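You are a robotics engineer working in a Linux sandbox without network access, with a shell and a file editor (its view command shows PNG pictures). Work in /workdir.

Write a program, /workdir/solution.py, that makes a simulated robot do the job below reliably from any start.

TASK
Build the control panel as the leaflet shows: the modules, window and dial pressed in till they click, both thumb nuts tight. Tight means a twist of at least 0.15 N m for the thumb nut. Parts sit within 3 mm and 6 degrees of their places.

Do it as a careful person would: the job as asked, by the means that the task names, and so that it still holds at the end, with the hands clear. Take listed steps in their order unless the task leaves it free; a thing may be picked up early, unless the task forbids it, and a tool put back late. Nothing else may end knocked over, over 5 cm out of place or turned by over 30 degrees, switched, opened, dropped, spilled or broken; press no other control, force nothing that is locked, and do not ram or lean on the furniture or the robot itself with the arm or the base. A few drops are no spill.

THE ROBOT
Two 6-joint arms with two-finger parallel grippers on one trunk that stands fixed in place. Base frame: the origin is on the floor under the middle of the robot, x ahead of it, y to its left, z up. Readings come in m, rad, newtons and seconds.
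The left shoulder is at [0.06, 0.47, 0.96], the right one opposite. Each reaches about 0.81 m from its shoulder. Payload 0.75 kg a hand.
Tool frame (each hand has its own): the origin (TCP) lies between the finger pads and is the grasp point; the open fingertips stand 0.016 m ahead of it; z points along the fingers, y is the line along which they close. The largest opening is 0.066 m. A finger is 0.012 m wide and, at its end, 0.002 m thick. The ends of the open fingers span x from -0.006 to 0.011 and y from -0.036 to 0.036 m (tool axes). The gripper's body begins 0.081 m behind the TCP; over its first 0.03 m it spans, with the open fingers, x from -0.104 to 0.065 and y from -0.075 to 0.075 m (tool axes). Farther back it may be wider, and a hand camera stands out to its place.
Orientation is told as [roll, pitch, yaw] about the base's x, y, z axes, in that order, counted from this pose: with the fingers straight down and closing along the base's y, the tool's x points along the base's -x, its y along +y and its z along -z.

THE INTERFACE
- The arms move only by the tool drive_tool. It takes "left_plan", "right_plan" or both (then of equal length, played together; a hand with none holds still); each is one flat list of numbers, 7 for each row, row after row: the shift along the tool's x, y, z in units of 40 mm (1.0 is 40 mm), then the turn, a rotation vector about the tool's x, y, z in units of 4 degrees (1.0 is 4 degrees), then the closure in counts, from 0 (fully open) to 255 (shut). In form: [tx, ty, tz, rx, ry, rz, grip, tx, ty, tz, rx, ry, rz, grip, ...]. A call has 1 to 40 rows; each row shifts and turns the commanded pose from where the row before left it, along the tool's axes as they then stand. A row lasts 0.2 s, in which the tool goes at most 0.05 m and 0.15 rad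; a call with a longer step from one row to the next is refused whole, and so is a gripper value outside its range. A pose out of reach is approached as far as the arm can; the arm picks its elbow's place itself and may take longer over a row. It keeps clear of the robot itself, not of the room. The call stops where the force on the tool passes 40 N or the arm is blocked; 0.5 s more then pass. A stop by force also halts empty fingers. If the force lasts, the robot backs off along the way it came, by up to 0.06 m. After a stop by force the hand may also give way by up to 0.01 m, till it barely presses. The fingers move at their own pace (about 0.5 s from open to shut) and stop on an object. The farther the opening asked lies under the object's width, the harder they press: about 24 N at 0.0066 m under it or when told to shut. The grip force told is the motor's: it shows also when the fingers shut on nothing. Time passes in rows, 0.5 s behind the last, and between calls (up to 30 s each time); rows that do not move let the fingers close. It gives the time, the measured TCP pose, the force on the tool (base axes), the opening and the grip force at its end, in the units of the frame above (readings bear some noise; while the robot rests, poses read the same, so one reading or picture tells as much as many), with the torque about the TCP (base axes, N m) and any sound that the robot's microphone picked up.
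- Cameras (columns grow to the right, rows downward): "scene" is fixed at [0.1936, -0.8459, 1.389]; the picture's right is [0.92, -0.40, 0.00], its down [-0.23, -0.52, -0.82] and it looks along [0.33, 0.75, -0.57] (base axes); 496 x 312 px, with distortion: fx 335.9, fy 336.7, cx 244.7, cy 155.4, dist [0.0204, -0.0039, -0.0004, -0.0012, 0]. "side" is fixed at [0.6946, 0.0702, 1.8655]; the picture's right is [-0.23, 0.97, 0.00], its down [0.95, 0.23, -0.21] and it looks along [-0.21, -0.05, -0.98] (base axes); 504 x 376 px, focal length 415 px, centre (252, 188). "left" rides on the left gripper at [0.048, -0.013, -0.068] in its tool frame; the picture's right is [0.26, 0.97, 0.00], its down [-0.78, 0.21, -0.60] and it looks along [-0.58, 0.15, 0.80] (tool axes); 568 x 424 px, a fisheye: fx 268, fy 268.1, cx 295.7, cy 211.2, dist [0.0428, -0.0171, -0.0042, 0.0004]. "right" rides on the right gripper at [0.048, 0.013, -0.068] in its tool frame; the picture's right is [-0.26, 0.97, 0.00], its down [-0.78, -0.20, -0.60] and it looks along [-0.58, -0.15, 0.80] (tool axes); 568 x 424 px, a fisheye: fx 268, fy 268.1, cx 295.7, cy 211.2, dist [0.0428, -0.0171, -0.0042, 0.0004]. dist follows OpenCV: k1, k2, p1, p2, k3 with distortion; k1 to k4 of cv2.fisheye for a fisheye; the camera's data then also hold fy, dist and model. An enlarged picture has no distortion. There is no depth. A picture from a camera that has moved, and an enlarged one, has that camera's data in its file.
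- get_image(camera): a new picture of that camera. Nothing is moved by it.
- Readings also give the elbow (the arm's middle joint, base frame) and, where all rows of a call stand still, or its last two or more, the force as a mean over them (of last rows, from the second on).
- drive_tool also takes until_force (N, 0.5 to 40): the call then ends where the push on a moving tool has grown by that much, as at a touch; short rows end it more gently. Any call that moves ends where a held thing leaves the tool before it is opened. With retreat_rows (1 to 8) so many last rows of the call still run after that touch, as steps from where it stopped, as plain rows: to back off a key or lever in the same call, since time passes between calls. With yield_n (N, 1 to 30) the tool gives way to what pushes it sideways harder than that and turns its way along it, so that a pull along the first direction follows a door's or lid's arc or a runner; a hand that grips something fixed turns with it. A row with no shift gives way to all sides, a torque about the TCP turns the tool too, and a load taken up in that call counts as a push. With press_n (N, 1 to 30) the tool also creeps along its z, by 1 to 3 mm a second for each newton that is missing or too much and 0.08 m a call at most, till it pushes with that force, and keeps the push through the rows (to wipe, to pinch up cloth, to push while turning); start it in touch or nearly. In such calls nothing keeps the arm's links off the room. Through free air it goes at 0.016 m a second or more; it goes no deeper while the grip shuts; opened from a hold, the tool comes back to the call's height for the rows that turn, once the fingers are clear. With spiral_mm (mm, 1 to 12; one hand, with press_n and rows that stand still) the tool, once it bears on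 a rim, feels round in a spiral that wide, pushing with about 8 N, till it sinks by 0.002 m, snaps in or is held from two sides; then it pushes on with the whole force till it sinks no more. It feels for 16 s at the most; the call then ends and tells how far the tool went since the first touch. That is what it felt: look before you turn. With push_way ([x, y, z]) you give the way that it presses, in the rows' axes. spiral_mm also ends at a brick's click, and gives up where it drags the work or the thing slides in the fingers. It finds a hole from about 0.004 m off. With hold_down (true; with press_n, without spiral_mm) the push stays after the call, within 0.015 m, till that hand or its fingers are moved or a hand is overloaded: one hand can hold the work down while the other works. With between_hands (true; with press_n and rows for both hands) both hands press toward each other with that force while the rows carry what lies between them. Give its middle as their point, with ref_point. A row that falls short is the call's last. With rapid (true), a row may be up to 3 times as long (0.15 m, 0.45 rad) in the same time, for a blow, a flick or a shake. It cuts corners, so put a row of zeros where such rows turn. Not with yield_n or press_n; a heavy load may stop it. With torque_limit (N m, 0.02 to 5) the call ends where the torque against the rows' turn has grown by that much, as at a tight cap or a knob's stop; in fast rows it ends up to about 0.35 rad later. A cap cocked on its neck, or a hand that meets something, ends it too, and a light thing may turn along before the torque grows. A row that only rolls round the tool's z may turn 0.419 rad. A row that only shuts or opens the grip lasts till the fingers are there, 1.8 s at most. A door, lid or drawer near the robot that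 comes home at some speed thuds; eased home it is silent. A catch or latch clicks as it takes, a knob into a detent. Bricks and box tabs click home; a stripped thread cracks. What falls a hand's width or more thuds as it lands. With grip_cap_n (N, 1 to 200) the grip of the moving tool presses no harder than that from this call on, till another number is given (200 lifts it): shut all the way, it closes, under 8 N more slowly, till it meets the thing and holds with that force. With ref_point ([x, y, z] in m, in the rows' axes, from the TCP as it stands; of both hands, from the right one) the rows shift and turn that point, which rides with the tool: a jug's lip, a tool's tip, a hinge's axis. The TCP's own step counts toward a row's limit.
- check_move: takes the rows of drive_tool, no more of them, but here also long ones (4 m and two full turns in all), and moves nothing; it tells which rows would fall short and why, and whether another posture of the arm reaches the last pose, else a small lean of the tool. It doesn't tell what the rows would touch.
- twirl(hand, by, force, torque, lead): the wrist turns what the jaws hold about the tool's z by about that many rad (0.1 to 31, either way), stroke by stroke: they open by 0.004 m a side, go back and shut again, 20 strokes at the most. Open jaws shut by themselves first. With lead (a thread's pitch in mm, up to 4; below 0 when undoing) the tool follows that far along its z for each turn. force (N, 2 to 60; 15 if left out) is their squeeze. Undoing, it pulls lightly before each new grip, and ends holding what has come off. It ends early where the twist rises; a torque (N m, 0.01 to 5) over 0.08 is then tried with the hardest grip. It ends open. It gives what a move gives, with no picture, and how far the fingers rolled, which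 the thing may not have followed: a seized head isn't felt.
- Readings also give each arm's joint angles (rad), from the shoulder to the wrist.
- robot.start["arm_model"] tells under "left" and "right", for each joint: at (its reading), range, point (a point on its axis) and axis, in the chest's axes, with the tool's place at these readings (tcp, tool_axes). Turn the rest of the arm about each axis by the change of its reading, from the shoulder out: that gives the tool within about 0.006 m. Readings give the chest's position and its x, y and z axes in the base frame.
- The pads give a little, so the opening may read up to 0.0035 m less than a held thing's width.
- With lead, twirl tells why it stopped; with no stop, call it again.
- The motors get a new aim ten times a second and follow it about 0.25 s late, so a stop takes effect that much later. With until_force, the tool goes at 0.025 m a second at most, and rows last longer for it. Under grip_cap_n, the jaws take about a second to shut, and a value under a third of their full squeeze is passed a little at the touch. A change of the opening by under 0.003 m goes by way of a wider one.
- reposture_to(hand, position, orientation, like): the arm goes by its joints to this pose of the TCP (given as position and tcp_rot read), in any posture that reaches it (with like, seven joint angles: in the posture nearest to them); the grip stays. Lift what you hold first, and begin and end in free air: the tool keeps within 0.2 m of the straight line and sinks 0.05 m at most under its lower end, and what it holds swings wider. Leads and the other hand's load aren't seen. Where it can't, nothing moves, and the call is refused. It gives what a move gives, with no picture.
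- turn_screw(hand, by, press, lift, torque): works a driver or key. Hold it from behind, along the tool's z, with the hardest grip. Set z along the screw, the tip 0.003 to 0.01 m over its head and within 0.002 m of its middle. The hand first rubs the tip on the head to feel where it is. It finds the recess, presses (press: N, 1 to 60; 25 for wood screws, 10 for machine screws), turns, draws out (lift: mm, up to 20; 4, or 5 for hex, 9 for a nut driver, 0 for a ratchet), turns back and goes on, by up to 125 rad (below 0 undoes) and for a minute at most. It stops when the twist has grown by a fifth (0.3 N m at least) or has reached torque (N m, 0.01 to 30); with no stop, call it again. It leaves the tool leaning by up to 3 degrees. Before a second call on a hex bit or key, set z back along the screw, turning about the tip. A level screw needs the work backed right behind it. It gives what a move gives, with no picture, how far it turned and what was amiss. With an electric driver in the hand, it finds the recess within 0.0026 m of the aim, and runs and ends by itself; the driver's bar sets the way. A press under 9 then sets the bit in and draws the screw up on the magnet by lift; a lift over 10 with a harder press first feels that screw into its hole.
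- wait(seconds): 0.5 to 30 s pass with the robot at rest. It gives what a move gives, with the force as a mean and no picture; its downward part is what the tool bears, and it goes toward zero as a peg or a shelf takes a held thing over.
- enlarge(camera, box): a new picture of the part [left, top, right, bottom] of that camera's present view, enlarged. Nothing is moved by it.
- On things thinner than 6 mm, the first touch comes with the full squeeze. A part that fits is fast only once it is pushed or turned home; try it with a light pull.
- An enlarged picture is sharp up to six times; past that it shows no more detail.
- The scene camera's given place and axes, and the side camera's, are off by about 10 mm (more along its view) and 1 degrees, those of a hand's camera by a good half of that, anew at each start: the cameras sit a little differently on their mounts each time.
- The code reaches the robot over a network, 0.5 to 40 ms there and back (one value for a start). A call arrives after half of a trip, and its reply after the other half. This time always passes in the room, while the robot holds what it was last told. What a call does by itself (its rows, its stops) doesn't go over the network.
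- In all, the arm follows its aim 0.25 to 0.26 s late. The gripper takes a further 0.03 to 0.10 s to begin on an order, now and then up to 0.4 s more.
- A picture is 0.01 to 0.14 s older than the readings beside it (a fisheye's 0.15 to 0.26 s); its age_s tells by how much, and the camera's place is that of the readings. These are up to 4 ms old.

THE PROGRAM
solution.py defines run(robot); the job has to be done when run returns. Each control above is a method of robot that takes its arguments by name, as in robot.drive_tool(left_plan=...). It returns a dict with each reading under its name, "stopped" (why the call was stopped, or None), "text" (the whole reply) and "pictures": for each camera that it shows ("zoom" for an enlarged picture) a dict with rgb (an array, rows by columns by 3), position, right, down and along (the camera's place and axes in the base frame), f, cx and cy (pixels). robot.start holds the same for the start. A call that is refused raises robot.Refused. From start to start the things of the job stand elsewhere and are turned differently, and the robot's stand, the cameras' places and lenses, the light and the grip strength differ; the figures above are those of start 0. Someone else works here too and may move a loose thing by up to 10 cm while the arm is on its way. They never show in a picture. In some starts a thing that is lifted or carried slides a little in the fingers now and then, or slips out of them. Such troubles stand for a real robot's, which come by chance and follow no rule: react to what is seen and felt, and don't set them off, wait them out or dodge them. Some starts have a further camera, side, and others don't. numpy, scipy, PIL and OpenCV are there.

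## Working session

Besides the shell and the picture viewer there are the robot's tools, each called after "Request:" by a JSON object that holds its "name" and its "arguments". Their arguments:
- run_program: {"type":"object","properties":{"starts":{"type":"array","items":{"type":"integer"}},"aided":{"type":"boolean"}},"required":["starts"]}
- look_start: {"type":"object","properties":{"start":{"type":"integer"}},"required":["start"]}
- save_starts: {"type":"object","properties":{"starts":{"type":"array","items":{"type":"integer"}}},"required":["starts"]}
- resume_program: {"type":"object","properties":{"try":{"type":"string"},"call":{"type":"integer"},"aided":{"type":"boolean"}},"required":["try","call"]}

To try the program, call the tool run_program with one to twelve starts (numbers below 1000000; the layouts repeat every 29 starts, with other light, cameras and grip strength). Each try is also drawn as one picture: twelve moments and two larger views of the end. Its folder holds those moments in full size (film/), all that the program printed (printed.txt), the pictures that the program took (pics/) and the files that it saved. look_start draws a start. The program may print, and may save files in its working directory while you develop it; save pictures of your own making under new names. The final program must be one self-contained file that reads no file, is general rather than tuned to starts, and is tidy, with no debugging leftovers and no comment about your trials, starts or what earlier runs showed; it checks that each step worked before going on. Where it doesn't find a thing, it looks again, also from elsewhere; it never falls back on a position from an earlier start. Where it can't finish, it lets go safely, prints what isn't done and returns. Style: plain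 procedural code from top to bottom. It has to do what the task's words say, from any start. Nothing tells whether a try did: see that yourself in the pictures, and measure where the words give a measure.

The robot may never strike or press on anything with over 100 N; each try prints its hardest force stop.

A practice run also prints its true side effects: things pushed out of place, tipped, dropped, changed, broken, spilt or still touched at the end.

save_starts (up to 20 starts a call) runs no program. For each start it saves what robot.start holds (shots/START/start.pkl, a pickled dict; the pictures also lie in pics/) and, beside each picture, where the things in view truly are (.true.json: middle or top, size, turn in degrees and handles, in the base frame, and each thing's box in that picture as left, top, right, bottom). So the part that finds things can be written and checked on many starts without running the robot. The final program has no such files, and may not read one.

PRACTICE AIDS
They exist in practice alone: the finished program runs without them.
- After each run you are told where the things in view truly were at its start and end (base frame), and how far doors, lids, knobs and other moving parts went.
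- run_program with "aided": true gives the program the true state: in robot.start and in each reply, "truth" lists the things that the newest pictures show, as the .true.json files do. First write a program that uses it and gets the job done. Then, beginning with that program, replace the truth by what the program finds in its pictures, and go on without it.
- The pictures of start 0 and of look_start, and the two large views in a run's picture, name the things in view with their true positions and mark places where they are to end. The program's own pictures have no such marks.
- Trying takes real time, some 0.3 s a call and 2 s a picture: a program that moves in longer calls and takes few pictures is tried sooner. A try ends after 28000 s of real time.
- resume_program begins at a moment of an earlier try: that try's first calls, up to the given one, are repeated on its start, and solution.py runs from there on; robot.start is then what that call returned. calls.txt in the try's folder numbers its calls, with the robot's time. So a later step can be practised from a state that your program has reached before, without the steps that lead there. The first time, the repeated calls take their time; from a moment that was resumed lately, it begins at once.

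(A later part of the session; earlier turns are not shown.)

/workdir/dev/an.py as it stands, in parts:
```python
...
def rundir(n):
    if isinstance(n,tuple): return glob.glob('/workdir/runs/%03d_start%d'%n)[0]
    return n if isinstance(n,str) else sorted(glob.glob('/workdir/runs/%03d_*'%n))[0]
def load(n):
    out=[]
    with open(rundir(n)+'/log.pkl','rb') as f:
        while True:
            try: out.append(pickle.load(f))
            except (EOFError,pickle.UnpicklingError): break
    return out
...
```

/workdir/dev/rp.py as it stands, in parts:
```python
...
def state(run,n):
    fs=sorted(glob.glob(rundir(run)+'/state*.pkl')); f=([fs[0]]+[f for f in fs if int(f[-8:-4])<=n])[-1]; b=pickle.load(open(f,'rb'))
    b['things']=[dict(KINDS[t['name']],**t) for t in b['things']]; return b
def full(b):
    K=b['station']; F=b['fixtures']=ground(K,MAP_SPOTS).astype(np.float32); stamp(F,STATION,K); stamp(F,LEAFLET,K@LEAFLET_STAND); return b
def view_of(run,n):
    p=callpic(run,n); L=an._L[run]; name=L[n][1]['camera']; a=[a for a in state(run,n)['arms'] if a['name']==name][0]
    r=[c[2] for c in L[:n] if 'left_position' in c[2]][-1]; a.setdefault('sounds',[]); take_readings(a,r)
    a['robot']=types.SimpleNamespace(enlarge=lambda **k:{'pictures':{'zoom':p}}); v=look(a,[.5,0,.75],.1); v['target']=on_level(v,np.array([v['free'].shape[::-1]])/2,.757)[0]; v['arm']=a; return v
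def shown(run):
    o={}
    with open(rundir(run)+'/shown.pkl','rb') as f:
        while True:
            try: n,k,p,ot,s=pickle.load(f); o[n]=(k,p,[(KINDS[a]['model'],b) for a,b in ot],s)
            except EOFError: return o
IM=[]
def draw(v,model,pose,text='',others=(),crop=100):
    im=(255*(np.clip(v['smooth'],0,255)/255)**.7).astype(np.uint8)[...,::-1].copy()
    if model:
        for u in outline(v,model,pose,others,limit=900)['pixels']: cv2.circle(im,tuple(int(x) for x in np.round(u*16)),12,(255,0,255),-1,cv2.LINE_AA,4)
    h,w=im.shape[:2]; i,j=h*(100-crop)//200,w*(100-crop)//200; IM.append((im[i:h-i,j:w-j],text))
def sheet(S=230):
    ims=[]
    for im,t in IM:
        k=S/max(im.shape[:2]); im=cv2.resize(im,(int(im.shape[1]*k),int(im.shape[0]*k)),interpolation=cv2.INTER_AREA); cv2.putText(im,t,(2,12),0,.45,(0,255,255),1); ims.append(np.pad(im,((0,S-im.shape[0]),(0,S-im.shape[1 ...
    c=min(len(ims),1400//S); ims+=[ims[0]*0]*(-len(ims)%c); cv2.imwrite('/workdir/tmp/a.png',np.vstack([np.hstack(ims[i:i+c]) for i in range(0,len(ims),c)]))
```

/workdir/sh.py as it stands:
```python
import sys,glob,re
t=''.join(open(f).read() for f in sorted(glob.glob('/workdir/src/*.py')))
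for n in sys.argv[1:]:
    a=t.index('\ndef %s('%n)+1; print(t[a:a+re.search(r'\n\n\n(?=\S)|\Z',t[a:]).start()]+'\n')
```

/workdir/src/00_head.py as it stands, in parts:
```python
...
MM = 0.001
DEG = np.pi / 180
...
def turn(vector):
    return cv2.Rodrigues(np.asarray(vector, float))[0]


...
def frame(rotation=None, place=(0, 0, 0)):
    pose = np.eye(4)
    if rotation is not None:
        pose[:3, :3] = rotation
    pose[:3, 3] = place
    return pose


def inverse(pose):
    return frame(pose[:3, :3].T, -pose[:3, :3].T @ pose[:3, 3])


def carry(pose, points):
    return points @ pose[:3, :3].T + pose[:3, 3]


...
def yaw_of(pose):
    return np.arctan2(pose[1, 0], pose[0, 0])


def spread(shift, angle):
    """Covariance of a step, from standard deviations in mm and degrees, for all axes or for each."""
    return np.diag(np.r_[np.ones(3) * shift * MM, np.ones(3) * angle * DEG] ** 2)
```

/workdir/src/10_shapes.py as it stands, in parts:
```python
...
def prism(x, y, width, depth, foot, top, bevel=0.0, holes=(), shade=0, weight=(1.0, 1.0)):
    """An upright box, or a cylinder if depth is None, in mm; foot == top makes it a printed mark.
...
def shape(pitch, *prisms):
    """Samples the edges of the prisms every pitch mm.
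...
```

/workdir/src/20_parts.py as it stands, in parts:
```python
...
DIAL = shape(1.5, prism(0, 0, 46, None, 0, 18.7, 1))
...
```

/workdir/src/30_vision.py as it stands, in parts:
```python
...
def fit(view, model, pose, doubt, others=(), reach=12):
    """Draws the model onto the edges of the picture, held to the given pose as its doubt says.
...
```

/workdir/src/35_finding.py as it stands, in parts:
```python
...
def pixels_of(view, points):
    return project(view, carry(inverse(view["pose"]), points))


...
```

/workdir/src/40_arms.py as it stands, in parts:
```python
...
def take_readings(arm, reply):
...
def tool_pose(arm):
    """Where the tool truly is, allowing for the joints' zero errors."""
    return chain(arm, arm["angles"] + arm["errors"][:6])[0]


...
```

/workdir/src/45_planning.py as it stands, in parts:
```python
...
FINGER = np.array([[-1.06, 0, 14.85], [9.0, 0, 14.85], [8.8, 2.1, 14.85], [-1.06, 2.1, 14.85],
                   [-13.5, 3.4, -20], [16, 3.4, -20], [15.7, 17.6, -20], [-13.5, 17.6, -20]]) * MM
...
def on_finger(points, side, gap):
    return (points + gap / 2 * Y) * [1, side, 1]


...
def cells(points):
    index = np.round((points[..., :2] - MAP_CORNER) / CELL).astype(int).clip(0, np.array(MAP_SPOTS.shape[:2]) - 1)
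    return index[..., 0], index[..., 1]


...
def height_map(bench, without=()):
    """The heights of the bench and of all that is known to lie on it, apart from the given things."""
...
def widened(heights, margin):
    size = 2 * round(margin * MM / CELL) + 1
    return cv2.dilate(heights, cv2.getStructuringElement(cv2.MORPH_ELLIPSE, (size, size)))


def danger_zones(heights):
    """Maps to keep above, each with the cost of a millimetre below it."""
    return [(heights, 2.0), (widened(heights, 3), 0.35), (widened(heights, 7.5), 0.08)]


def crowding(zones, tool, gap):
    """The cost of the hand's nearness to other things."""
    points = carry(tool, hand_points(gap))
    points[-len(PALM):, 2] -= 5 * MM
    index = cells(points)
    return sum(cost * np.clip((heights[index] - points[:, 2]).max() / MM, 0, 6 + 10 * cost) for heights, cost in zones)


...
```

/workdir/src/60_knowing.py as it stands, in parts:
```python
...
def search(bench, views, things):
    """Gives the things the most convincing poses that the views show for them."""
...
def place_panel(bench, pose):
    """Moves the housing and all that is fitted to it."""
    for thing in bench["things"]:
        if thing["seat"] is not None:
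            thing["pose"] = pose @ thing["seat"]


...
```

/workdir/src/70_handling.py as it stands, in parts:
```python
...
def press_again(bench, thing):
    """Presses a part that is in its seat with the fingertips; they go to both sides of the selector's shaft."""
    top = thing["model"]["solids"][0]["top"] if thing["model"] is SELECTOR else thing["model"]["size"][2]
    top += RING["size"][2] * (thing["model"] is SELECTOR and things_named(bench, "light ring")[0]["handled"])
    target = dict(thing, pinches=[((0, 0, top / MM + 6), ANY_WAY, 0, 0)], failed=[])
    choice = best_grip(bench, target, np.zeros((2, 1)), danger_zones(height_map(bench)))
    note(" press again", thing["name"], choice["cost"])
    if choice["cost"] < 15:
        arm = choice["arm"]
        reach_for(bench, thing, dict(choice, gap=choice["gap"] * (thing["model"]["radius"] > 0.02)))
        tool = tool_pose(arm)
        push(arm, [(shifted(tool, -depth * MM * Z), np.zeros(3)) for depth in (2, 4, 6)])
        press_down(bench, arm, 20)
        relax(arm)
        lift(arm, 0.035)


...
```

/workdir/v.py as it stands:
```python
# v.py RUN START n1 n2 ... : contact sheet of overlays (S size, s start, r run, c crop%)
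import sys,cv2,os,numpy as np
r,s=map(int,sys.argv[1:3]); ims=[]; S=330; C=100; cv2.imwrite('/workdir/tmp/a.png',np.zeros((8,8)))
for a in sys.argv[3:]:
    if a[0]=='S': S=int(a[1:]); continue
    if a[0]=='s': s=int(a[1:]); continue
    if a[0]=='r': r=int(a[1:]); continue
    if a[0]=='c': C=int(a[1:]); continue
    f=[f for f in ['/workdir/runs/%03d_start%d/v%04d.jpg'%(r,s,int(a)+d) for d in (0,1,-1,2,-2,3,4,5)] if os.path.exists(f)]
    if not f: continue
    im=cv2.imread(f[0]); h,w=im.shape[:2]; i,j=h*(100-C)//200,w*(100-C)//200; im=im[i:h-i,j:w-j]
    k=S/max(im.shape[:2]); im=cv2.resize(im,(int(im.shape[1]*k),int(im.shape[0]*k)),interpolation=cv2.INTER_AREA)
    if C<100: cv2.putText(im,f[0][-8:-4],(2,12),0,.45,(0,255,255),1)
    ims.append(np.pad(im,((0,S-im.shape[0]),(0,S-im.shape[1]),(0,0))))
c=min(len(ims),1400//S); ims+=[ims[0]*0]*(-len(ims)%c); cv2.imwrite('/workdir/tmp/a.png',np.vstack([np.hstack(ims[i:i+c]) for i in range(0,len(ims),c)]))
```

```bash
cd /workdir
for s in 2 3 6 8 10 12 15 22 23 24 26 27; do echo -n "== $s F$(grep -c 'DONE fascia' runs/030_start$s/notes.txt)"; sed -n '/STEP 17 dial 0/,$p' runs/030_start$s/notes.txt | grep -E "heard| try |  press|X |press again|TROUB" | sed -e 's/TEXT heard://' -e 's/ lean [0-9]*//' -e 's/\[[^]]*\]//' -e 's/try dial [^ ]* [^ ]*/T/' -e 's/press again /PA/' -e 's/X //' -e 's/press /p/' -e 's/bo8\/0 //' -e 's/PULLED [^ ]*/U/' -e 's/PRESS /P/' -e 's/TWIST /W/' -e 's/TROUBLE the selector switch has come loose/LOOSE/' | awk '{$1="";printf "%s",$0}' | cut -c1-520; done
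```

```text
== 2 F1 T -7.24 PAdial 0.66 snap pop p2 p4 p7 p10 p15 p20 GRASP PULL sw9/0 U sw10/0 U sw14/0 U sw14/0 BACK sw9/0 P5 -0.09 sw9/0 P10 -0.10 sw9/0 P20 -0.33 sw9/1 P28 -1.77 sw9/1 UP sw13/1 W8 W16 W24 W8 W0 UP sw16/2
== 3 F0 T -5.58 PAdial 0.00 snap pop GRASP PULL sw10/0 U sw11/0 U sw13/0 U sw16/0 BACK sw9/0 P5 -0.31 sw9/0 P10 -0.39 sw9/0 P20 -0.78 sw9/0 P28 -9.04 sw9/1 UP sw15/1 W8 W16 W24 W8 W0 UP sw18/1
== 6 F0 T -7.11 PAdial 0.19 snap GRASP PULL sw10/0 pop U sw13/0 U sw13/0 U sw13/0 BACK sw9/1 P5 -0.39 sw9/0 P10 -0.98 sw9/0 P20 -6.81 sw9/1 P28 -30.12 sw9/1 UP sw16/1 W8 W16 W24 W8 W0 UP sw21/2
== 8 F1 T -5.92 PAdial 0.62 snap pop p2 p4 p7 p10 p15 p20 GRASP PULL sw10/1 U sw12/1 U sw15/1 U sw14/1 BACK sw10/1 P5 -0.89 sw9/1 P10 -1.00 sw9/1 P20 -1.30 sw9/1 P28 -1.85 sw9/1 UP sw19/1 W8 W16 W24 W8 W0 UP sw19/1
== 10 F1 snap, pop T -11.62 PAdial 0.65 p2 p4 p7 p10 p15 p20 GRASP PULL sw10/3 U sw13/3 U sw12/3 U sw13/3 BACK sw9/3 P5 -1.22 sw9/2 P10 -1.60 sw9/2 P20 -2.39 sw9/1 P28 -7.04 sw9/1 UP sw17/2 W8 W16 W24 W8 W0 UP sw18/6
== 12 F0 T -5.69 T -7.99 T -6.47 T -6.85 snap pop T -6.87 T -5.61 T -6.65 T -6.04
== 15 F1 pop T -8.21 T -5.96 T -6.57 snap T -5.66 T -5.80 T -6.61 T -7.15 T -6.73
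== 22 F1 T -5.70 PAdial 0.14 snap GRASP pop PULL sw9/0 U sw10/0 U sw17/0 U sw17/0 BACK sw9/0 P5 -0.08 sw9/0 P10 -0.20 sw9/0 P20 -0.21 sw9/0 P28 -1.21 sw9/0 UP sw15/0 W8 W16 W24 W8 W0 UP sw18/1
== 23 F0 T -7.46 PAdial 0.71 snap pop GRASP PULL sw11/0 U sw17/0 U sw21/0 U sw21/0 BACK sw14/0 P5 -0.11 sw14/0 P10 -0.31 sw14/1 P20 -6.99 sw9/11 P28 -16.55 sw9/8 UP sw22/7 W8 W16 W24 W8 W0 UP sw18/12
== 24 F1 pop snap T -10.48 T -5.55 T -5.51 T -5.64 T -5.50 T -5.57 T -5.68 T -5.53
== 26 F0 T -5.69 T -6.99 PAdial 0.66 snap pop p2 p4 p7 p10 p15 p20 GRASP PULL sw10/0 U sw13/0 U sw12/0 U sw18/0 BACK sw14/0 P5 -0.30 sw14/1 P10 -0.69 sw13/2 P20 -8.52 sw9/11 P28 -28.62 sw9/1 UP sw13/1 W8 W16 W24 W8 W0 UP bo10/2 sw13/5
== 27 F1 T -8.05 PAdial 0.41 snap pop GRASP PULL sw9/1 U sw10/1 U sw13/1 U sw13/1 BACK sw9/1 P5 -0.12 sw9/1 P10 -0.30 sw9/1 P20 -1.01 sw9/1 P28 -6.33 sw9/0 UP sw14/0 W8 W16 W24 W8 W0 UP sw13/0
```

```bash
cd /workdir; for s in 2 3 6 8 12 15 22 23 24 26 27; do echo -n "$s:"; sed -n '/STEP 17 dial 0/,$p' runs/030_start$s/notes.txt | grep -E "seated" | head -3 | awk '{$1="";$2="";printf "%s",$0}'; echo; done; for s in 2 3 6 27; do echo == $s; sed -n '/press again dial/,/DONE/p' runs/030_start$s/notes.txt | grep -v panel | sed 's/\] \[.*/]/' | head -6 | tr '\n' ' '; echo; done; for s in 2 3 6 8 10 12; do echo == $s;  sed -n '/STEP 1 sel/,/STEP 13/p' runs/030_start$s/notes.txt | grep -E "down [0-9]|heard| try|  press" | grep -v "set down" | sed -e 's/TEXT heard://' -e 's/down \([0-9]\) \[.* \([^ ]*[0-9.]\) *\]/\1:\2/' -e "s/\[.*//" | awk '{$1="";printf "%s",$0}' | cut -c1-500; done
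```

```text
2:  [-1.1 0.7 0.9] [0.7 1.4 3.7]
3:  [-0.2 -0.1 1.6] [0.6 1. 2. ]
6:  [ 0.2 -0.2 1. ] [0.1 1. 1.6]
8:  [-0.2 0.9 0.9] [1.1 1.3 4.3]
12:  [ 3.6 2.4 -9.1] [0.4 0. 5.1]  [ 3.4 2.4 -9.2] [0.2 0.2 1.3]  [ 3.8 2.6 -9.2] [0.4 0.1 1.2]
15:  [-1.1 -0.5 1.7] [7.3 0.4 5.1]  [-0.8 -0.1 1.4] [7.4 0.6 8.1]  [-0.6 -0.2 1.3] [7.5 0.8 8.9]
22:  [-0.7 -0.7 0.3] [0.8 0.1 1.3]
23:  [-0.2 0.2 1.4] [0. 1. 0.1]
24:  [-1.8 -1.2 0. ] [6.3 6.1 3. ]  [1.1 0.6 2.3] [0.8 0.9 4.8]  [-3.4 -2.8 2.7] [7.7 9.3 0.5]
26:  [-0.2 -0. 1.6] [0.2 0.5 5.9]  [-0.3 -0. 1.5] [0.5 1.2 2.9]
27:  [0.1 2. 0.7] [4.1 5. 2.5]
== 2
384  press again dial 0.66 386  mark 0.68 357 386  hover 0.76 [ 0.5 0. 0.6 -1.4 0.7 -2.7] 387    TEXT heard: snap 387   approach [ 0.4 -0.2 0.2] 388    TEXT heard: pop 
== 3
239  press again dial 0.00 241  mark 0.77 0 241  hover 0.88 [-0.4 -0. 0.8 -0.5 0.1 -0. ] 242   approach [-0.4 -1.4 -1.1] 243   approach [ 0.8 -0.1 0.4] 244    TEXT heard: snap 
== 6
410  press again dial 0.19 412  mark 0.73 0 412  hover 0.84 [-0.9 0.7 1.7 -0.5 0.3 -0.8] 413   approach [ 0.9 -0.4 0.2] 414    TEXT heard: snap 416 DONE dial ['due', 'snap'] 
== 27
269  press again dial 0.41 271  mark 0.60 354 271  hover 0.74 [ 1.4 -0.5 -0.1 -1.7 3.6 -6.3] 272   approach [ 0.4 -2.3 1.1] 273   approach [ 0.7 -2.2 1.6] 274   approach [ 0.1 -1.2 0.7] 
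== 2
 0:1.1 1:-1. 0:-0.7 1:-3.4 0:-3.6 1:-3.5 2:-3.7 3:-3.6 try selector switch 0.50 0 lean 24 -3.58 press 2 press 4 press 7 press 10 press again selector switch 1.17 snap 0:0.8 1:1.7 2:0.4 0:0.5 1:-0.1 2:-0.1 3:-0. try relay 0.50 0 lean 22 -0.02 0:0.9 0:0.8 1:0.7 2:0.6 3:0.7 try relay 2.20 0 lean 22 0.74 0:0. 0:-0.1 1:0. 2:-0. 3:0.1 try relay -1.20 0 lean 22 0.08 0:0. 0:-0.1 1:0.3 2:-0.2 3:-0.2 try relay 0.50 0 lean 21 -0.18 0:2.1 1:0.2 0:-0.5 0:-1.2 0:-1.6 1:-2.1 2:-3.5 0:-3.4 1:-3.4 2:-3.9 3:-3.9 
== 3
 0:0.9 0:0.5 1:-3.8 snap 0:-4.4 try selector switch 0.50 0 lean 0 -4.42 pop press again selector switch 0.54 snap press 2 0:1.6 1:0. 0:-0.6 0:-1.4 0:-2.4 0:-3.2 0:-3.6 1:-4.5 try relay 0.50 0 lean 0 -4.47 snap press 2
== 6
 0:0.2 0:0.2 1:-2. 0:-3.7 0:-3.9 1:-3.7 2:-3.6 3:-3.8 try selector switch 0.50 0 lean 11 -3.85 press 2 press 4 press 7 press 10 press again selector switch 0.71 snap 0:-1. 0:-1. 1:-0.8 2:-1. 3:-0.8 try relay 0.50 0 lean 18 -0.78 0:2.5 1:-0.3 0:-0.6 1:-0.6 2:-0.4 3:-0.5 try relay 2.20 0 lean 18 -0.47 0:3.9 1:-0.3 0:-0.6 1:0.2 2:0.1 3:-0.7 0:-0.8 1:-0.7 2:-0.7 3:-0.6 try relay -1.20 0 lean 18 -0.62 0:1.6 0:0.3 0:-0.4 0:-0.4 1:-0.5 2:-0.6 3:-0.4 try relay 0.50 0 lean 18 -0.38 0:-0.3 0:-0.3 1:-0.5 2
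== 8
 0:0. 0:-3.3 snap 0:-4.5 try selector switch 0.50 0 lean 19 -4.54 0:-1.2 0:-2. 0:-2.5 1:-2.8 2:-3.1 3:-3.4 try relay 0.50 0 lean 26 -3.36 press 2 press 4 press 7 press 10 press again relay 0.65 snap
== 10
 0:-0.6 1:-4.1 0:-4.1 snap 1:-5.2 try selector switch 0.50 0 lean 19 -5.19 0:1.5 0:0.7 0:0.3 1:-0.3 2:-0.6 3:-1. try relay 0.50 0 lean 28 -0.99 0:-0.3 0:-0.4 1:-0.7 2:-1.1 3:-1.1 try relay 2.20 0 lean 28 -1.10 0:-0. 0:-0.3 1:-0.1 2:-0.3 3:-0.6 try relay -1.20 0 lean 28 -0.63 0:0.6 0:-1. 0:-1.1 1:-1.1 2:-1.2 3:-1.4 try relay 0.50 0 lean 28 -1.39 0:0. 0:-0.2 1:-0.4 2:-0.9 3:-1.4 try relay 1.20 1.70 lean 28 -1.39 0:1.8 1:0.1 0:-0.7 0:-0.6 1:-0.7 2:-0.6 3:-0.8 try relay 1.20 -1.70 lean 28 -0.80 0:3.
== 12
 0:2.2 1:-0.3 0:-1.2 0:-2. 0:-3.7 0:-4. 1:-4.1 2:-4.1 3:-4.1 try selector switch 0.50 0 lean 9 -4.12 press 2 press 4 press 7 press 10 press again selector switch 0.67 snap 0:0.2 0:-0.5 0:-1. 1:-1. 2:-1.6 0:-1.1 1:-1.3 2:-1.7 3:-1.9 try relay 0.50 0 lean 29 -1.86 0:-0.3 0:-0.9 1:-1.5 0:-1.6 1:-1.6 2:-1.5 3:-2. try relay 2.20 0 lean 29 -1.97 0:2.7 1:-0.6 0:-0.5 1:-0.5 2:-0.4 3:-0.6 try relay -1.20 0 lean 29 -0.62 0:1.6 0:0.2 0:-0.1 1:-0.9 0:-1.2 1:-1.2 2:-1.2 3:-1.6 try relay 0.50 0 lean 29 -1.60 
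```

```bash
cd /workdir; sed -n '/STEP 5 rel/,/STEP 13/p' runs/030_start10/notes.txt | grep -E "plan|hold|panel|try|TRUE|seat cost" | cut -c1-125 | head -30; cat > tmp/coll.py <<'E'
import sys,re; sys.path.insert(0,'dev'); sys.path.insert(0,'.')
from rp import *
import solution as S
print([n for n in dir() if not n.startswith('_')][:0])
E
sed -n 1,40p dev/rp.py | cut -c1-220
```

```text
257  plan left 3.19 lean 25.80 width 20.00 stretch 554.25
266  hold 0.90 [-1.6 -0. 1.1 -0.2 0.8 -0.6]
266  seat cost 2.22 detour 6.79
268  hold 0.96 [ 0.4 -0. -0.4 -0.1 2.4 -0.1]
269  panel 0.86 [-1.1 0. -0.6 -0.3 -0. 0.2]
278  try relay 0.50 0 lean 28 -0.99 ['due']
287  try relay 2.20 0 lean 28 -1.10 ['due']
295  try relay -1.20 0 lean 28 -0.63 ['due']
296    TRUE relay [-120.1 30.6] foot 14.00 yaw 179.00 tilt 2 housing [0.535, -0.04] -95.00
299  hold 0.93 [ 0. 0. 0. -0.1 0.3 -0.1]
300  panel 0.84 [-0.4 -0.6 0.3 -0.3 0.1 0.7]
309  try relay 0.50 0 lean 28 -1.39 ['due']
318  try relay 1.20 1.70 lean 28 -1.39 ['due']
328  try relay 1.20 -1.70 lean 28 -0.80 ['due']
341  try relay 3.70 0 lean 28 -0.96 ['due']
342    TRUE relay [-122.3 28.5] foot 13.00 yaw 178.00 tilt 3 housing [0.533, -0.039] -94.00
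345  hold 0.93 [ 0. 0. -0. -0.1 -0. -0. ]
346  panel 0.83 [-2.2 2.4 -0.3 -0.1 0. 1.6]
355  try relay -0.70 1.70 lean 28 -0.74 ['due']
364  try relay -0.70 -1.70 lean 28 -1.22 ['due']
374  try relay -2.70 0 lean 28 -0.53 ['due']
387  try relay 3 1.70 lean 28 -1.60 ['due']
399  try relay 3 -1.70 lean 28 -1.09 ['due']
400    TRUE relay [-121.1 29.8] foot 14.00 yaw 177.00 tilt 2 housing [0.53, -0.037] -92.00
410  plan left 2.05 lean 19.98 width 20.00 stretch 570.47
418  hold 0.94 [-2. -0.1 -0.9 -0.1 -2. -0.6]
418  seat cost 1.73 detour 4.88
420  hold 0.94 [ 0. 0. 0.3 -0. 1.1 -0.2]
421  panel 0.83 [-3. 1. -0.6 -0. -0.2 1.2]
429  try relay 0.50 0 lean 19 -5.42 ['due']
# replay helpers: from rp import * ; view(run,n), state(run,n), draw(), sheet()
import sys; sys.path.insert(0,'/workdir/dev')
import an,glob,pickle,types
from an import callpic,rundir,load
globals().update(an.lib()); U=np.repeat([MM,DEG],3); np.set_printoptions(precision=1,suppress=True,linewidth=200)
G=fit.__globals__; G['note']=lambda *a:None; G['show']=lambda *a:None; G['U']=U
def state(run,n):
    fs=sorted(glob.glob(rundir(run)+'/state*.pkl')); f=([fs[0]]+[f for f in fs if int(f[-8:-4])<=n])[-1]; b=pickle.load(open(f,'rb'))
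    b['things']=[dict(KINDS[t['name']],**t) for t in b['things']]; return b
def full(b):
    K=b['station']; F=b['fixtures']=ground(K,MAP_SPOTS).astype(np.float32); stamp(F,STATION,K); stamp(F,LEAFLET,K@LEAFLET_STAND); return b
def view_of(run,n):
    p=callpic(run,n); L=an._L[run]; name=L[n][1]['camera']; a=[a for a in state(run,n)['arms'] if a['name']==name][0]
    r=[c[2] for c in L[:n] if 'left_position' in c[2]][-1]; a.setdefault('sounds',[]); take_readings(a,r)
    a['robot']=types.SimpleNamespace(enlarge=lambda **k:{'pictures':{'zoom':p}}); v=look(a,[.5,0,.75],.1); v['target']=on_level(v,np.array([v['free'].shape[::-1]])/2,.757)[0]; v['arm']=a; return v
def shown(run):
    o={}
    with open(rundir(run)+'/shown.pkl','rb') as f:
        while True:
            try: n,k,p,ot,s=pickle.load(f); o[n]=(k,p,[(KINDS[a]['model'],b) for a,b in ot],s)
            except EOFError: return o
IM=[]
def draw(v,model,pose,text='',others=(),crop=100):
    im=(255*(np.clip(v['smooth'],0,255)/255)**.7).astype(np.uint8)[...,::-1].copy()
    if model:
        for u in outline(v,model,pose,others,limit=900)['pixels']: cv2.circle(im,tuple(int(x) for x in np.round(u*16)),12,(255,0,255),-1,cv2.LINE_AA,4)
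    h,w=im.shape[:2]; i,j=h*(100-crop)//200,w*(100-crop)//200; IM.append((im[i:h-i,j:w-j],text))
def sheet(S=230):
    ims=[]
    for im,t in IM:
        k=S/max(im.shape[:2]); im=cv2.resize(im,(int(im.shape[1]*k),int(im.shape[0]*k)),interpolation=cv2.INTER_AREA); cv2.putText(im,t,(2,12),0,.45,(0,255,255),1); ims.append(np.pad(im,((0,S-im.shape[0]),(0,S-im.shape[1
    c=min(len(ims),1400//S); ims+=[ims[0]*0]*(-len(ims)%c); cv2.imwrite('/workdir/tmp/a.png',np.vstack([np.hstack(ims[i:i+c]) for i in range(0,len(ims),c)]))
```

```bash
cd /workdir; cat > tmp/coll.py <<'E'
import sys,re; sys.path.insert(0,'dev')
from rp import *
def dense(gap):
    u=np.linspace(0,1,9); out=[]
    for part in np.linspace(0,1.5,40):
        r=FINGER[:4]+part*(FINGER[4:]-FINGER[:4])
        out+=[r*(1-t)+np.roll(r,1,0)*t for t in u]
    f=np.vstack(out); return np.vstack([on_finger(f,s,gap) for s in (-1,1)])
for s in (2,6,10,12,15,23,24,27):
    run=(30,s); L=load(run); sh=shown(run)
    tr=[l.split() for l in open(rundir(run)+'/notes.txt') if ' try relay' in l]
    for t in (tr[0],tr[-1]):
        n=int(t[0]); b=full(state(run,n)); name=[k for k in L[n][1] if 'plan' in k][0][:-5]; a=[a for a in b['arms'] if a['name']==name][0]; take_readings(a,L[n][2])
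        m=max(k for k in sh if k<n and 'circuit board' in sh[k][0]); place_panel(b,sh[m][1]@inverse(frame(None,8*MM*Z)))
        rel=[x for x in b['things'] if x['name']=='relay']
        H=height_map(b,rel); tool=tool_pose(a); P=carry(tool,dense(a['gap'])); hp=inverse(b['things'][0]['pose'])
        o=[]
        for w in (0,1.5,3):
            d=(widened(H,w)[cells(P)]-P[:,2])/MM; o.append(d.max())
        print(s,len(tr),'lean',t[6],'got',t[7],'gap %.0f'%(a['gap']/MM),np.array(o),carry(hp,P[d.argmax()])/MM,'z',hp[:3,:3]@tool[:3,2]*10,'crowd %.1f'%crowding(danger_zones(H),tool,a['gap']))
E
python3 tmp/coll.py; python3 v.py 30 10 S450 299 300
```

```text
2 5 lean 22 got -0.02 gap 19 [-0.3  0.8  2.9] [-137.3    5.1   42.1] z [-0.1  3.8 -9.3] crowd 0.3
2 5 lean 21 got -3.92 gap 19 [6.3 8.4 9.5] [-136.7    4.8   35.6] z [-0.   3.8 -9.3] crowd 15.5
6 13 lean 18 got -0.78 gap 19 [0.5 2.9 5.2] [-139.5    5.8   39.8] z [ 0.2  3.2 -9.5] crowd 0.5
6 13 lean 11 got -5.33 gap 14 [-3.2 -3.2 -3.1] [-126.4   35.8   17.9] z [ 2.  -0.1 -9.8] crowd 0.0
10 13 lean 28 got -0.99 gap 18 [4.1 6.2 7.3] [-137.6    5.7   37.7] z [ 0.1  4.8 -8.8] crowd 3.1
10 13 lean 19 got -5.42 gap 19 [-0.1  2.1  4.4] [-136.4    5.3   40.6] z [ 0.   3.4 -9.4] crowd 0.5
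12 13 lean 29 got -1.86 gap 19 [4.  5.1 7.1] [-134.9    5.2   37.9] z [ 0.   4.9 -8.7] crowd 0.5
12 13 lean 17 got -3.46 gap 19 [-4.6 -4.6 -1.8] [-135.4    6.1   46.8] z [ 0.1  3.  -9.5] crowd 0.0
15 5 lean 28 got -1.32 gap 19 [-1.  -0.   1.9] [-139.1    5.4   43.2] z [ 0.   4.8 -8.8] crowd 0.5
15 5 lean 22 got -3.41 gap 14 [-2.1  0.9  3.3] [-137.2    5.6   41.7] z [ 3.8 -0.1 -9.3] crowd 0.5
23 25 lean 33 got -0.56 gap 19 [3.6 5.6 6.5] [-135.5    4.6   38.5] z [-0.1  5.4 -8.4] crowd 0.8
23 25 lean 27 got -4.71 gap 19 [-0.3  1.9  4. ] [-136.7    5.8   41. ] z [ 0.   4.5 -8.9] crowd 0.9
24 13 lean 22 got -1.66 gap 19 [-0.4  1.9  4.2] [-139.3    4.7   40.9] z [ 0.1  3.9 -9.2] crowd 0.5
24 13 lean 23 got -3.13 gap 19 [1.  3.2 5.4] [-136.2    4.6   39.6] z [ 0.   4.1 -9.1] crowd 0.5
27 1 lean 14 got -5.30 gap 19 [-2.2 -2.2 -2.2] [-132.1   20.5   16.9] z [ 0.1  2.5 -9.7] crowd 0.0
27 1 lean 14 got -5.30 gap 19 [-2.2 -2.2 -2.2] [-132.1   20.5   16.9] z [ 0.1  2.5 -9.7] crowd 0.0[ WARN:0@0.007] global loadsave.cpp:1063 imwrite_ Unsupported depth image for selected encoder is fallbacked to CV_8U.
```

View /workdir/tmp/a.png

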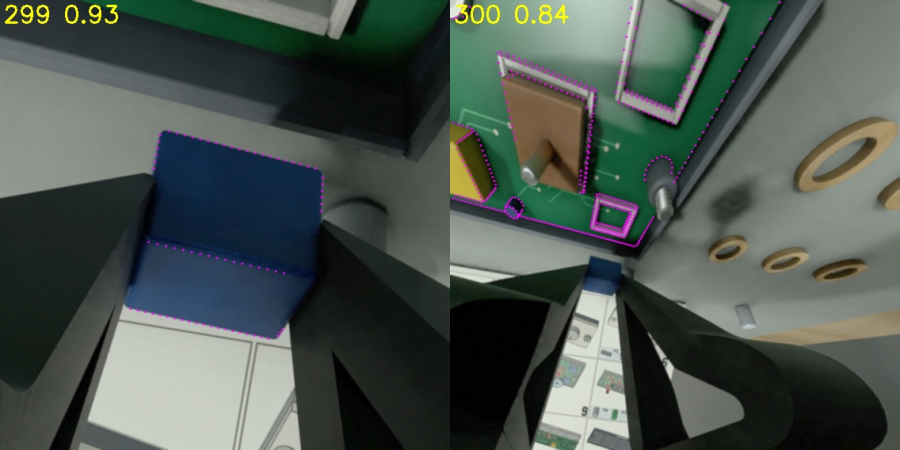

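```bash
cd /workdir; python3 sh.py with_mark; for s in 24 15 8; do sed -n '/STEP 17 dial 0/,$p' runs/030_start$s/notes.txt | grep -E "examine|mark" | head -12 | cut -c1-80| tr '\n' ';'; echo; done
```

```text
def with_mark(view, pose):
    """The dial's pose turned so that its y points to the red mark."""
    yaws = np.arange(0, 360) * DEG
    spots = np.array([8.5, 11, 14, 17, 19.5])[:, None, None] * np.c_[-np.sin(yaws), np.cos(yaws), 0 * yaws] + 18.7 * Z
    red, green, blue = np.log(sample(view["smooth"], pixels_of(view, carry(pose, spots * MM))) + 20).mean(0).T
    redness = ndimage.gaussian_filter1d(red - green, 4, mode="wrap")
    note(" mark", np.ptp(redness), redness.argmax())
    return pose @ frame(turn(Z * yaws[redness.argmax()])) if np.ptp(redness) > 0.04 else pose

592  mark 0.74 102;592  examine dial right 0.89 [1.2 0.4 7.6] tilt 21.82 foot -6.48;594  mark 0.73 355;594  examine dial right 0.87 [-0.3 -0.3 7.2] tilt 21.97 foot -7.01;596  mark 0.48 2;601  mark 0.47 0;601  mark 0.47 0;603  mark 0.48 1;622  mark 0.44 3;622  mark 0.44 3;622  examine dial right 0.73 [-1.3 -1.7 -4.2] tilt 8.63 foot 30.48;626  mark 0.64 345;
293  mark 0.75 146;293  examine dial right 0.94 [-0.9 0.4 3.9] tilt 17.13 foot -9.13;295  mark 0.75 358;295  examine dial right 0.93 [-0.8 -0.1 4.2] tilt 17.58 foot -9.03;297  mark 0.56 6;302  mark 0.54 1;304  mark 0.29 0;317  mark 0.53 1;317  mark 0.53 1;317  examine dial right 0.70 [ 1.5 2.7 -2.7] tilt 9.07 foot 31.84;319  mark 0.65 6;319  mark 0.65 6;
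254  mark 0.70 182;254  examine dial right 0.86 [0.5 0. 0. ] tilt 1.31 foot -0.31;256  mark 0.73 1;260  mark 0.62 2;262  mark 0.60 0;269  mark 0.60 261;269  mark 0.61 353;269  examine dial right 0.69 [-0.5 -0. 0.1] tilt 6.53 foot -1.16;271  mark 0.63 4;271  mark 0.64 158;271  examine dial right 0.68 [ 0.8 -1.1 0.3] tilt 7.27 foot -1.30;274  mark 0.65 349;
```

```bash
cd /workdir; cat > tmp/dl.py <<'E'
import sys,re; sys.path.insert(0,'dev')
from rp import *
for s,ns in ((24,(596,603,622,626)),(15,(304,317,319)),(8,(262,269,271))):
    sh=shown((30,s))
    for n in ns:
        v=view_of((30,s),n); k,p,ot,sc=sh[n]; draw(v,DIAL,p,'%d:%d %.2f'%(s,n,sc),ot)
        im=IM[-1][0]; u=pixels_of(v,carry(p,np.array([[0,0,18.7],[0,22,18.7]])*MM)).astype(int); cv2.line(im,tuple(u[0].tolist()),tuple(u[1].tolist()),(0,255,0),1)
sheet(280)
E
python3 tmp/dl.py
```

```text
(no output)
```

View /workdir/tmp/a.png

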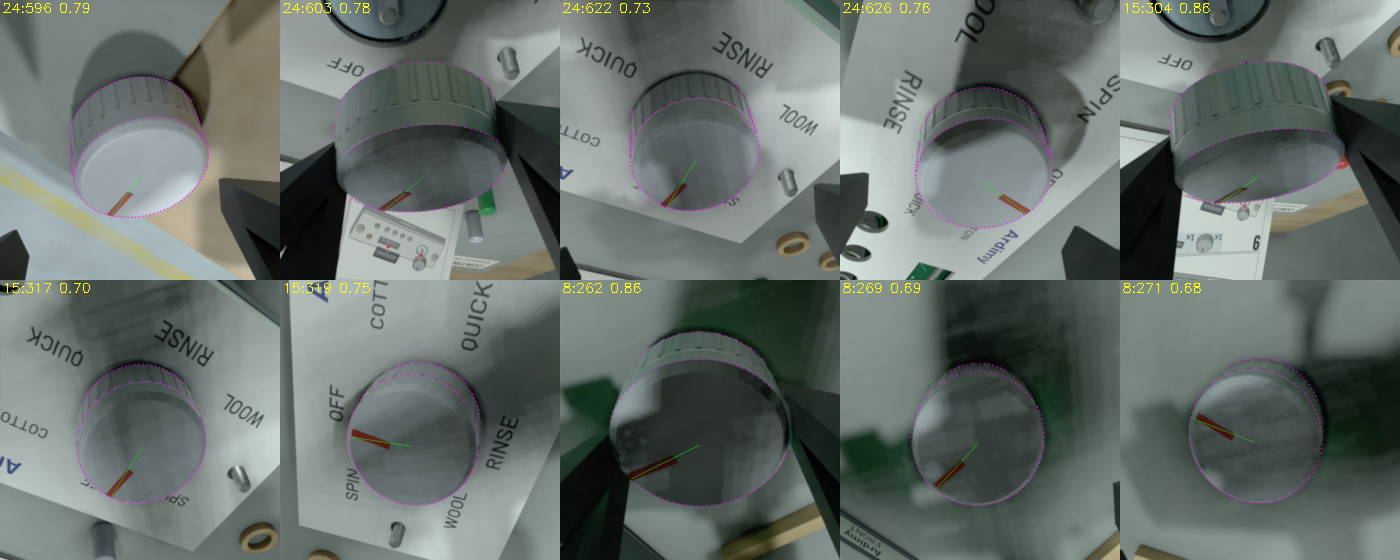

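```bash
cd /workdir; python3 sh.py prism | head -40; cat > tmp/dl2.py <<'E'
import sys,re; sys.path.insert(0,'dev')
from rp import *
for s,n in ((24,603),(8,262),(24,596)):
    sh=shown((30,s)); v=view_of((30,s),n); k,p,ot,sc=sh[n]; draw(v,None,p,'',ot,crop=80 if n!=596 else 60)
    IM[-1]=(cv2.normalize(IM[-1][0],None,0,330,cv2.NORM_MINMAX,dtype=cv2.CV_32F).clip(0,255).astype(np.uint8),'')
sheet(460)
E
python3 tmp/dl2.py
```

```text
def prism(x, y, width, depth, foot, top, bevel=0.0, holes=(), shade=0, weight=(1.0, 1.0)):
    """An upright box, or a cylinder if depth is None, in mm; foot == top makes it a printed mark.

    holes are (x, y, width, depth) and go right through. shade is 1 if the top face is brighter
    than what borders on it, -1 if darker. weight tells how well the top and the other edges show.
    """
    def section(x, y, width, depth):
        return np.array([x, y, width / 2, (width if depth is None else depth) / 2]) * MM, depth is None

    return {"section": section(x, y, width, depth), "foot": foot * MM, "top": top * MM, "bevel": bevel * MM,
            "holes": [section(*hole) for hole in holes], "shade": shade, "weight": weight}
```

View /workdir/tmp/a.png

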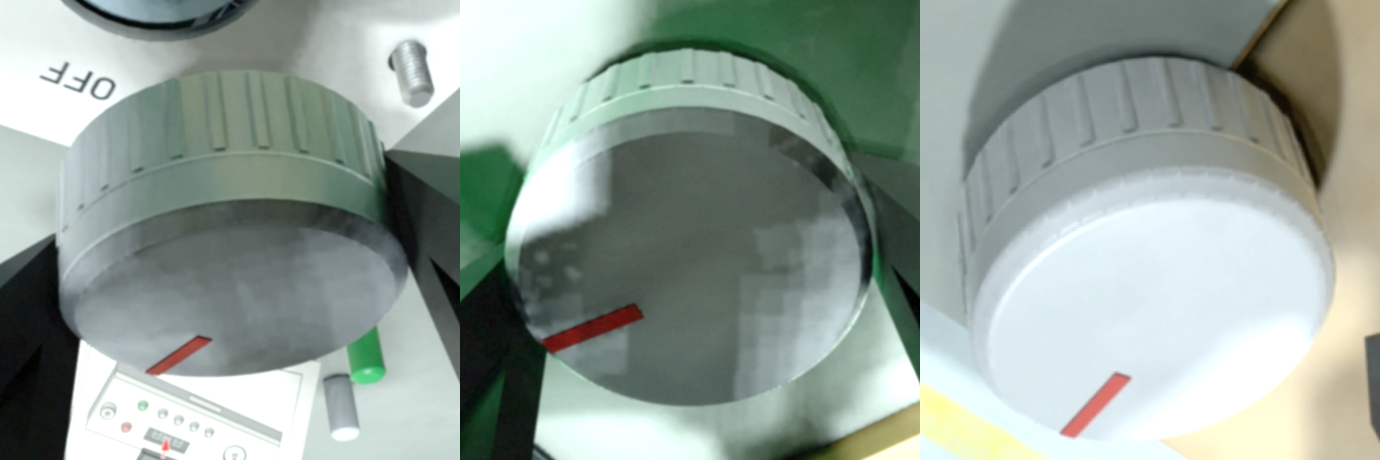

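```bash
cd /workdir; cat > tmp/dl3.py <<'E'
import sys,re; sys.path.insert(0,'dev')
from rp import *
from multiprocessing import Pool
M={'old':DIAL,
 'a':shape(1.5,prism(0,0,46,None,0,18),prism(0,0,42,None,18,20,weight=(.5,0))),
 'b':shape(1.5,prism(0,0,46.4,None,0,12,weight=(.3,1)),prism(0,0,46,None,12,18),prism(0,0,42,None,18,20,weight=(.7,0))),
 'c':shape(1.5,prism(0,0,46.2,None,0,18),prism(0,0,42.4,None,18,20,weight=(1,0))),
 'd':shape(1.5,prism(0,0,46.2,None,0,17.5),prism(0,0,41.5,None,17.5,20,weight=(1,0)))}
def one(s):
    sh=shown((30,s)); out=[]
    N={int(l.split()[0]):l.split()[1] for l in open(rundir((30,s))+'/notes.txt') if re.search('examine|hover| hold',l)}
    for n in [n for n in sh if 'dial' in sh[n][0]][:14]:
        v=view_of((30,s),n); k,p,ot,sc=sh[n]
        if p[2,2]<.97: continue
        r=[]
        for m in M.values():
            f=fit(v,m,frame(turn(Z*yaw_of(p)),p[:3,3]),spread(4,8),ot,12); f=fit(v,m,f['pose'],spread(4,8),ot,8); r.append((f['share'],np.arccos(f['pose'][2,2])/DEG))
        out.append((N[n],r))
    return out
R=sum(Pool(6).map(one,[2,3,6,8,10,15,22,23,24,26,27]),[])
np.set_printoptions(precision=2)
for kind in ('examine','hover','hold'):
    A=np.array([r for k,r in R if k==kind]); print(kind,len(A),'share',A[...,0].mean(0),'tilt med',np.median(A[...,1],0),'p80',np.percentile(A[...,1],80,axis=0))
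E
python3 tmp/dl3.py; nproc
```

```text
examine 36 share [0.77 0.71 0.64 0.67 0.61] tilt med [1.43 0.63 0.94 0.72 0.81] p80 [1.78 0.94 1.26 1.09 1.38]
hover 30 share [0.81 0.77 0.72 0.73 0.67] tilt med [1.09 0.56 0.73 0.56 0.83] p80 [1.63 0.82 1.   1.01 1.45]
hold 43 share [0.8  0.84 0.79 0.82 0.69] tilt med [0.95 1.08 0.87 1.14 1.34] p80 [1.59 1.71 1.38 1.75 2.42]
2
```

```bash
cd /workdir; python3 - <<'E'
s=open('tmp/dl3.py').read()
a=s.index("M={"); b=s.index("def one")
s=s[:a]+"""M={'a':shape(1.5,prism(0,0,46,None,0,18,weight=(.5,1)),prism(0,0,42,None,18,20,weight=(.3,0))),
'b':shape(1.5,prism(0,0,46,None,0,18,weight=(1,1)),prism(0,0,42,None,18,20,weight=(.25,0))),
'c':shape(1.5,prism(0,0,45.9,None,0,18.1,weight=(.7,1)),prism(0,0,42,None,18.1,20,weight=(.2,0)))}
"""+s[b:]
open('tmp/dl3.py','w').write(s.replace('Pool(6)','Pool(2)'))
E
python3 tmp/dl3.py
```

```text
examine 36 share [0.7  0.73 0.73] tilt med [0.68 0.7  0.79] p80 [1.04 0.97 0.96]
hover 30 share [0.76 0.78 0.78] tilt med [0.52 0.63 0.58] p80 [0.73 0.92 0.87]
hold 43 share [0.84 0.86 0.86] tilt med [1.16 1.   0.99] p80 [1.72 1.72 1.6 ]
```

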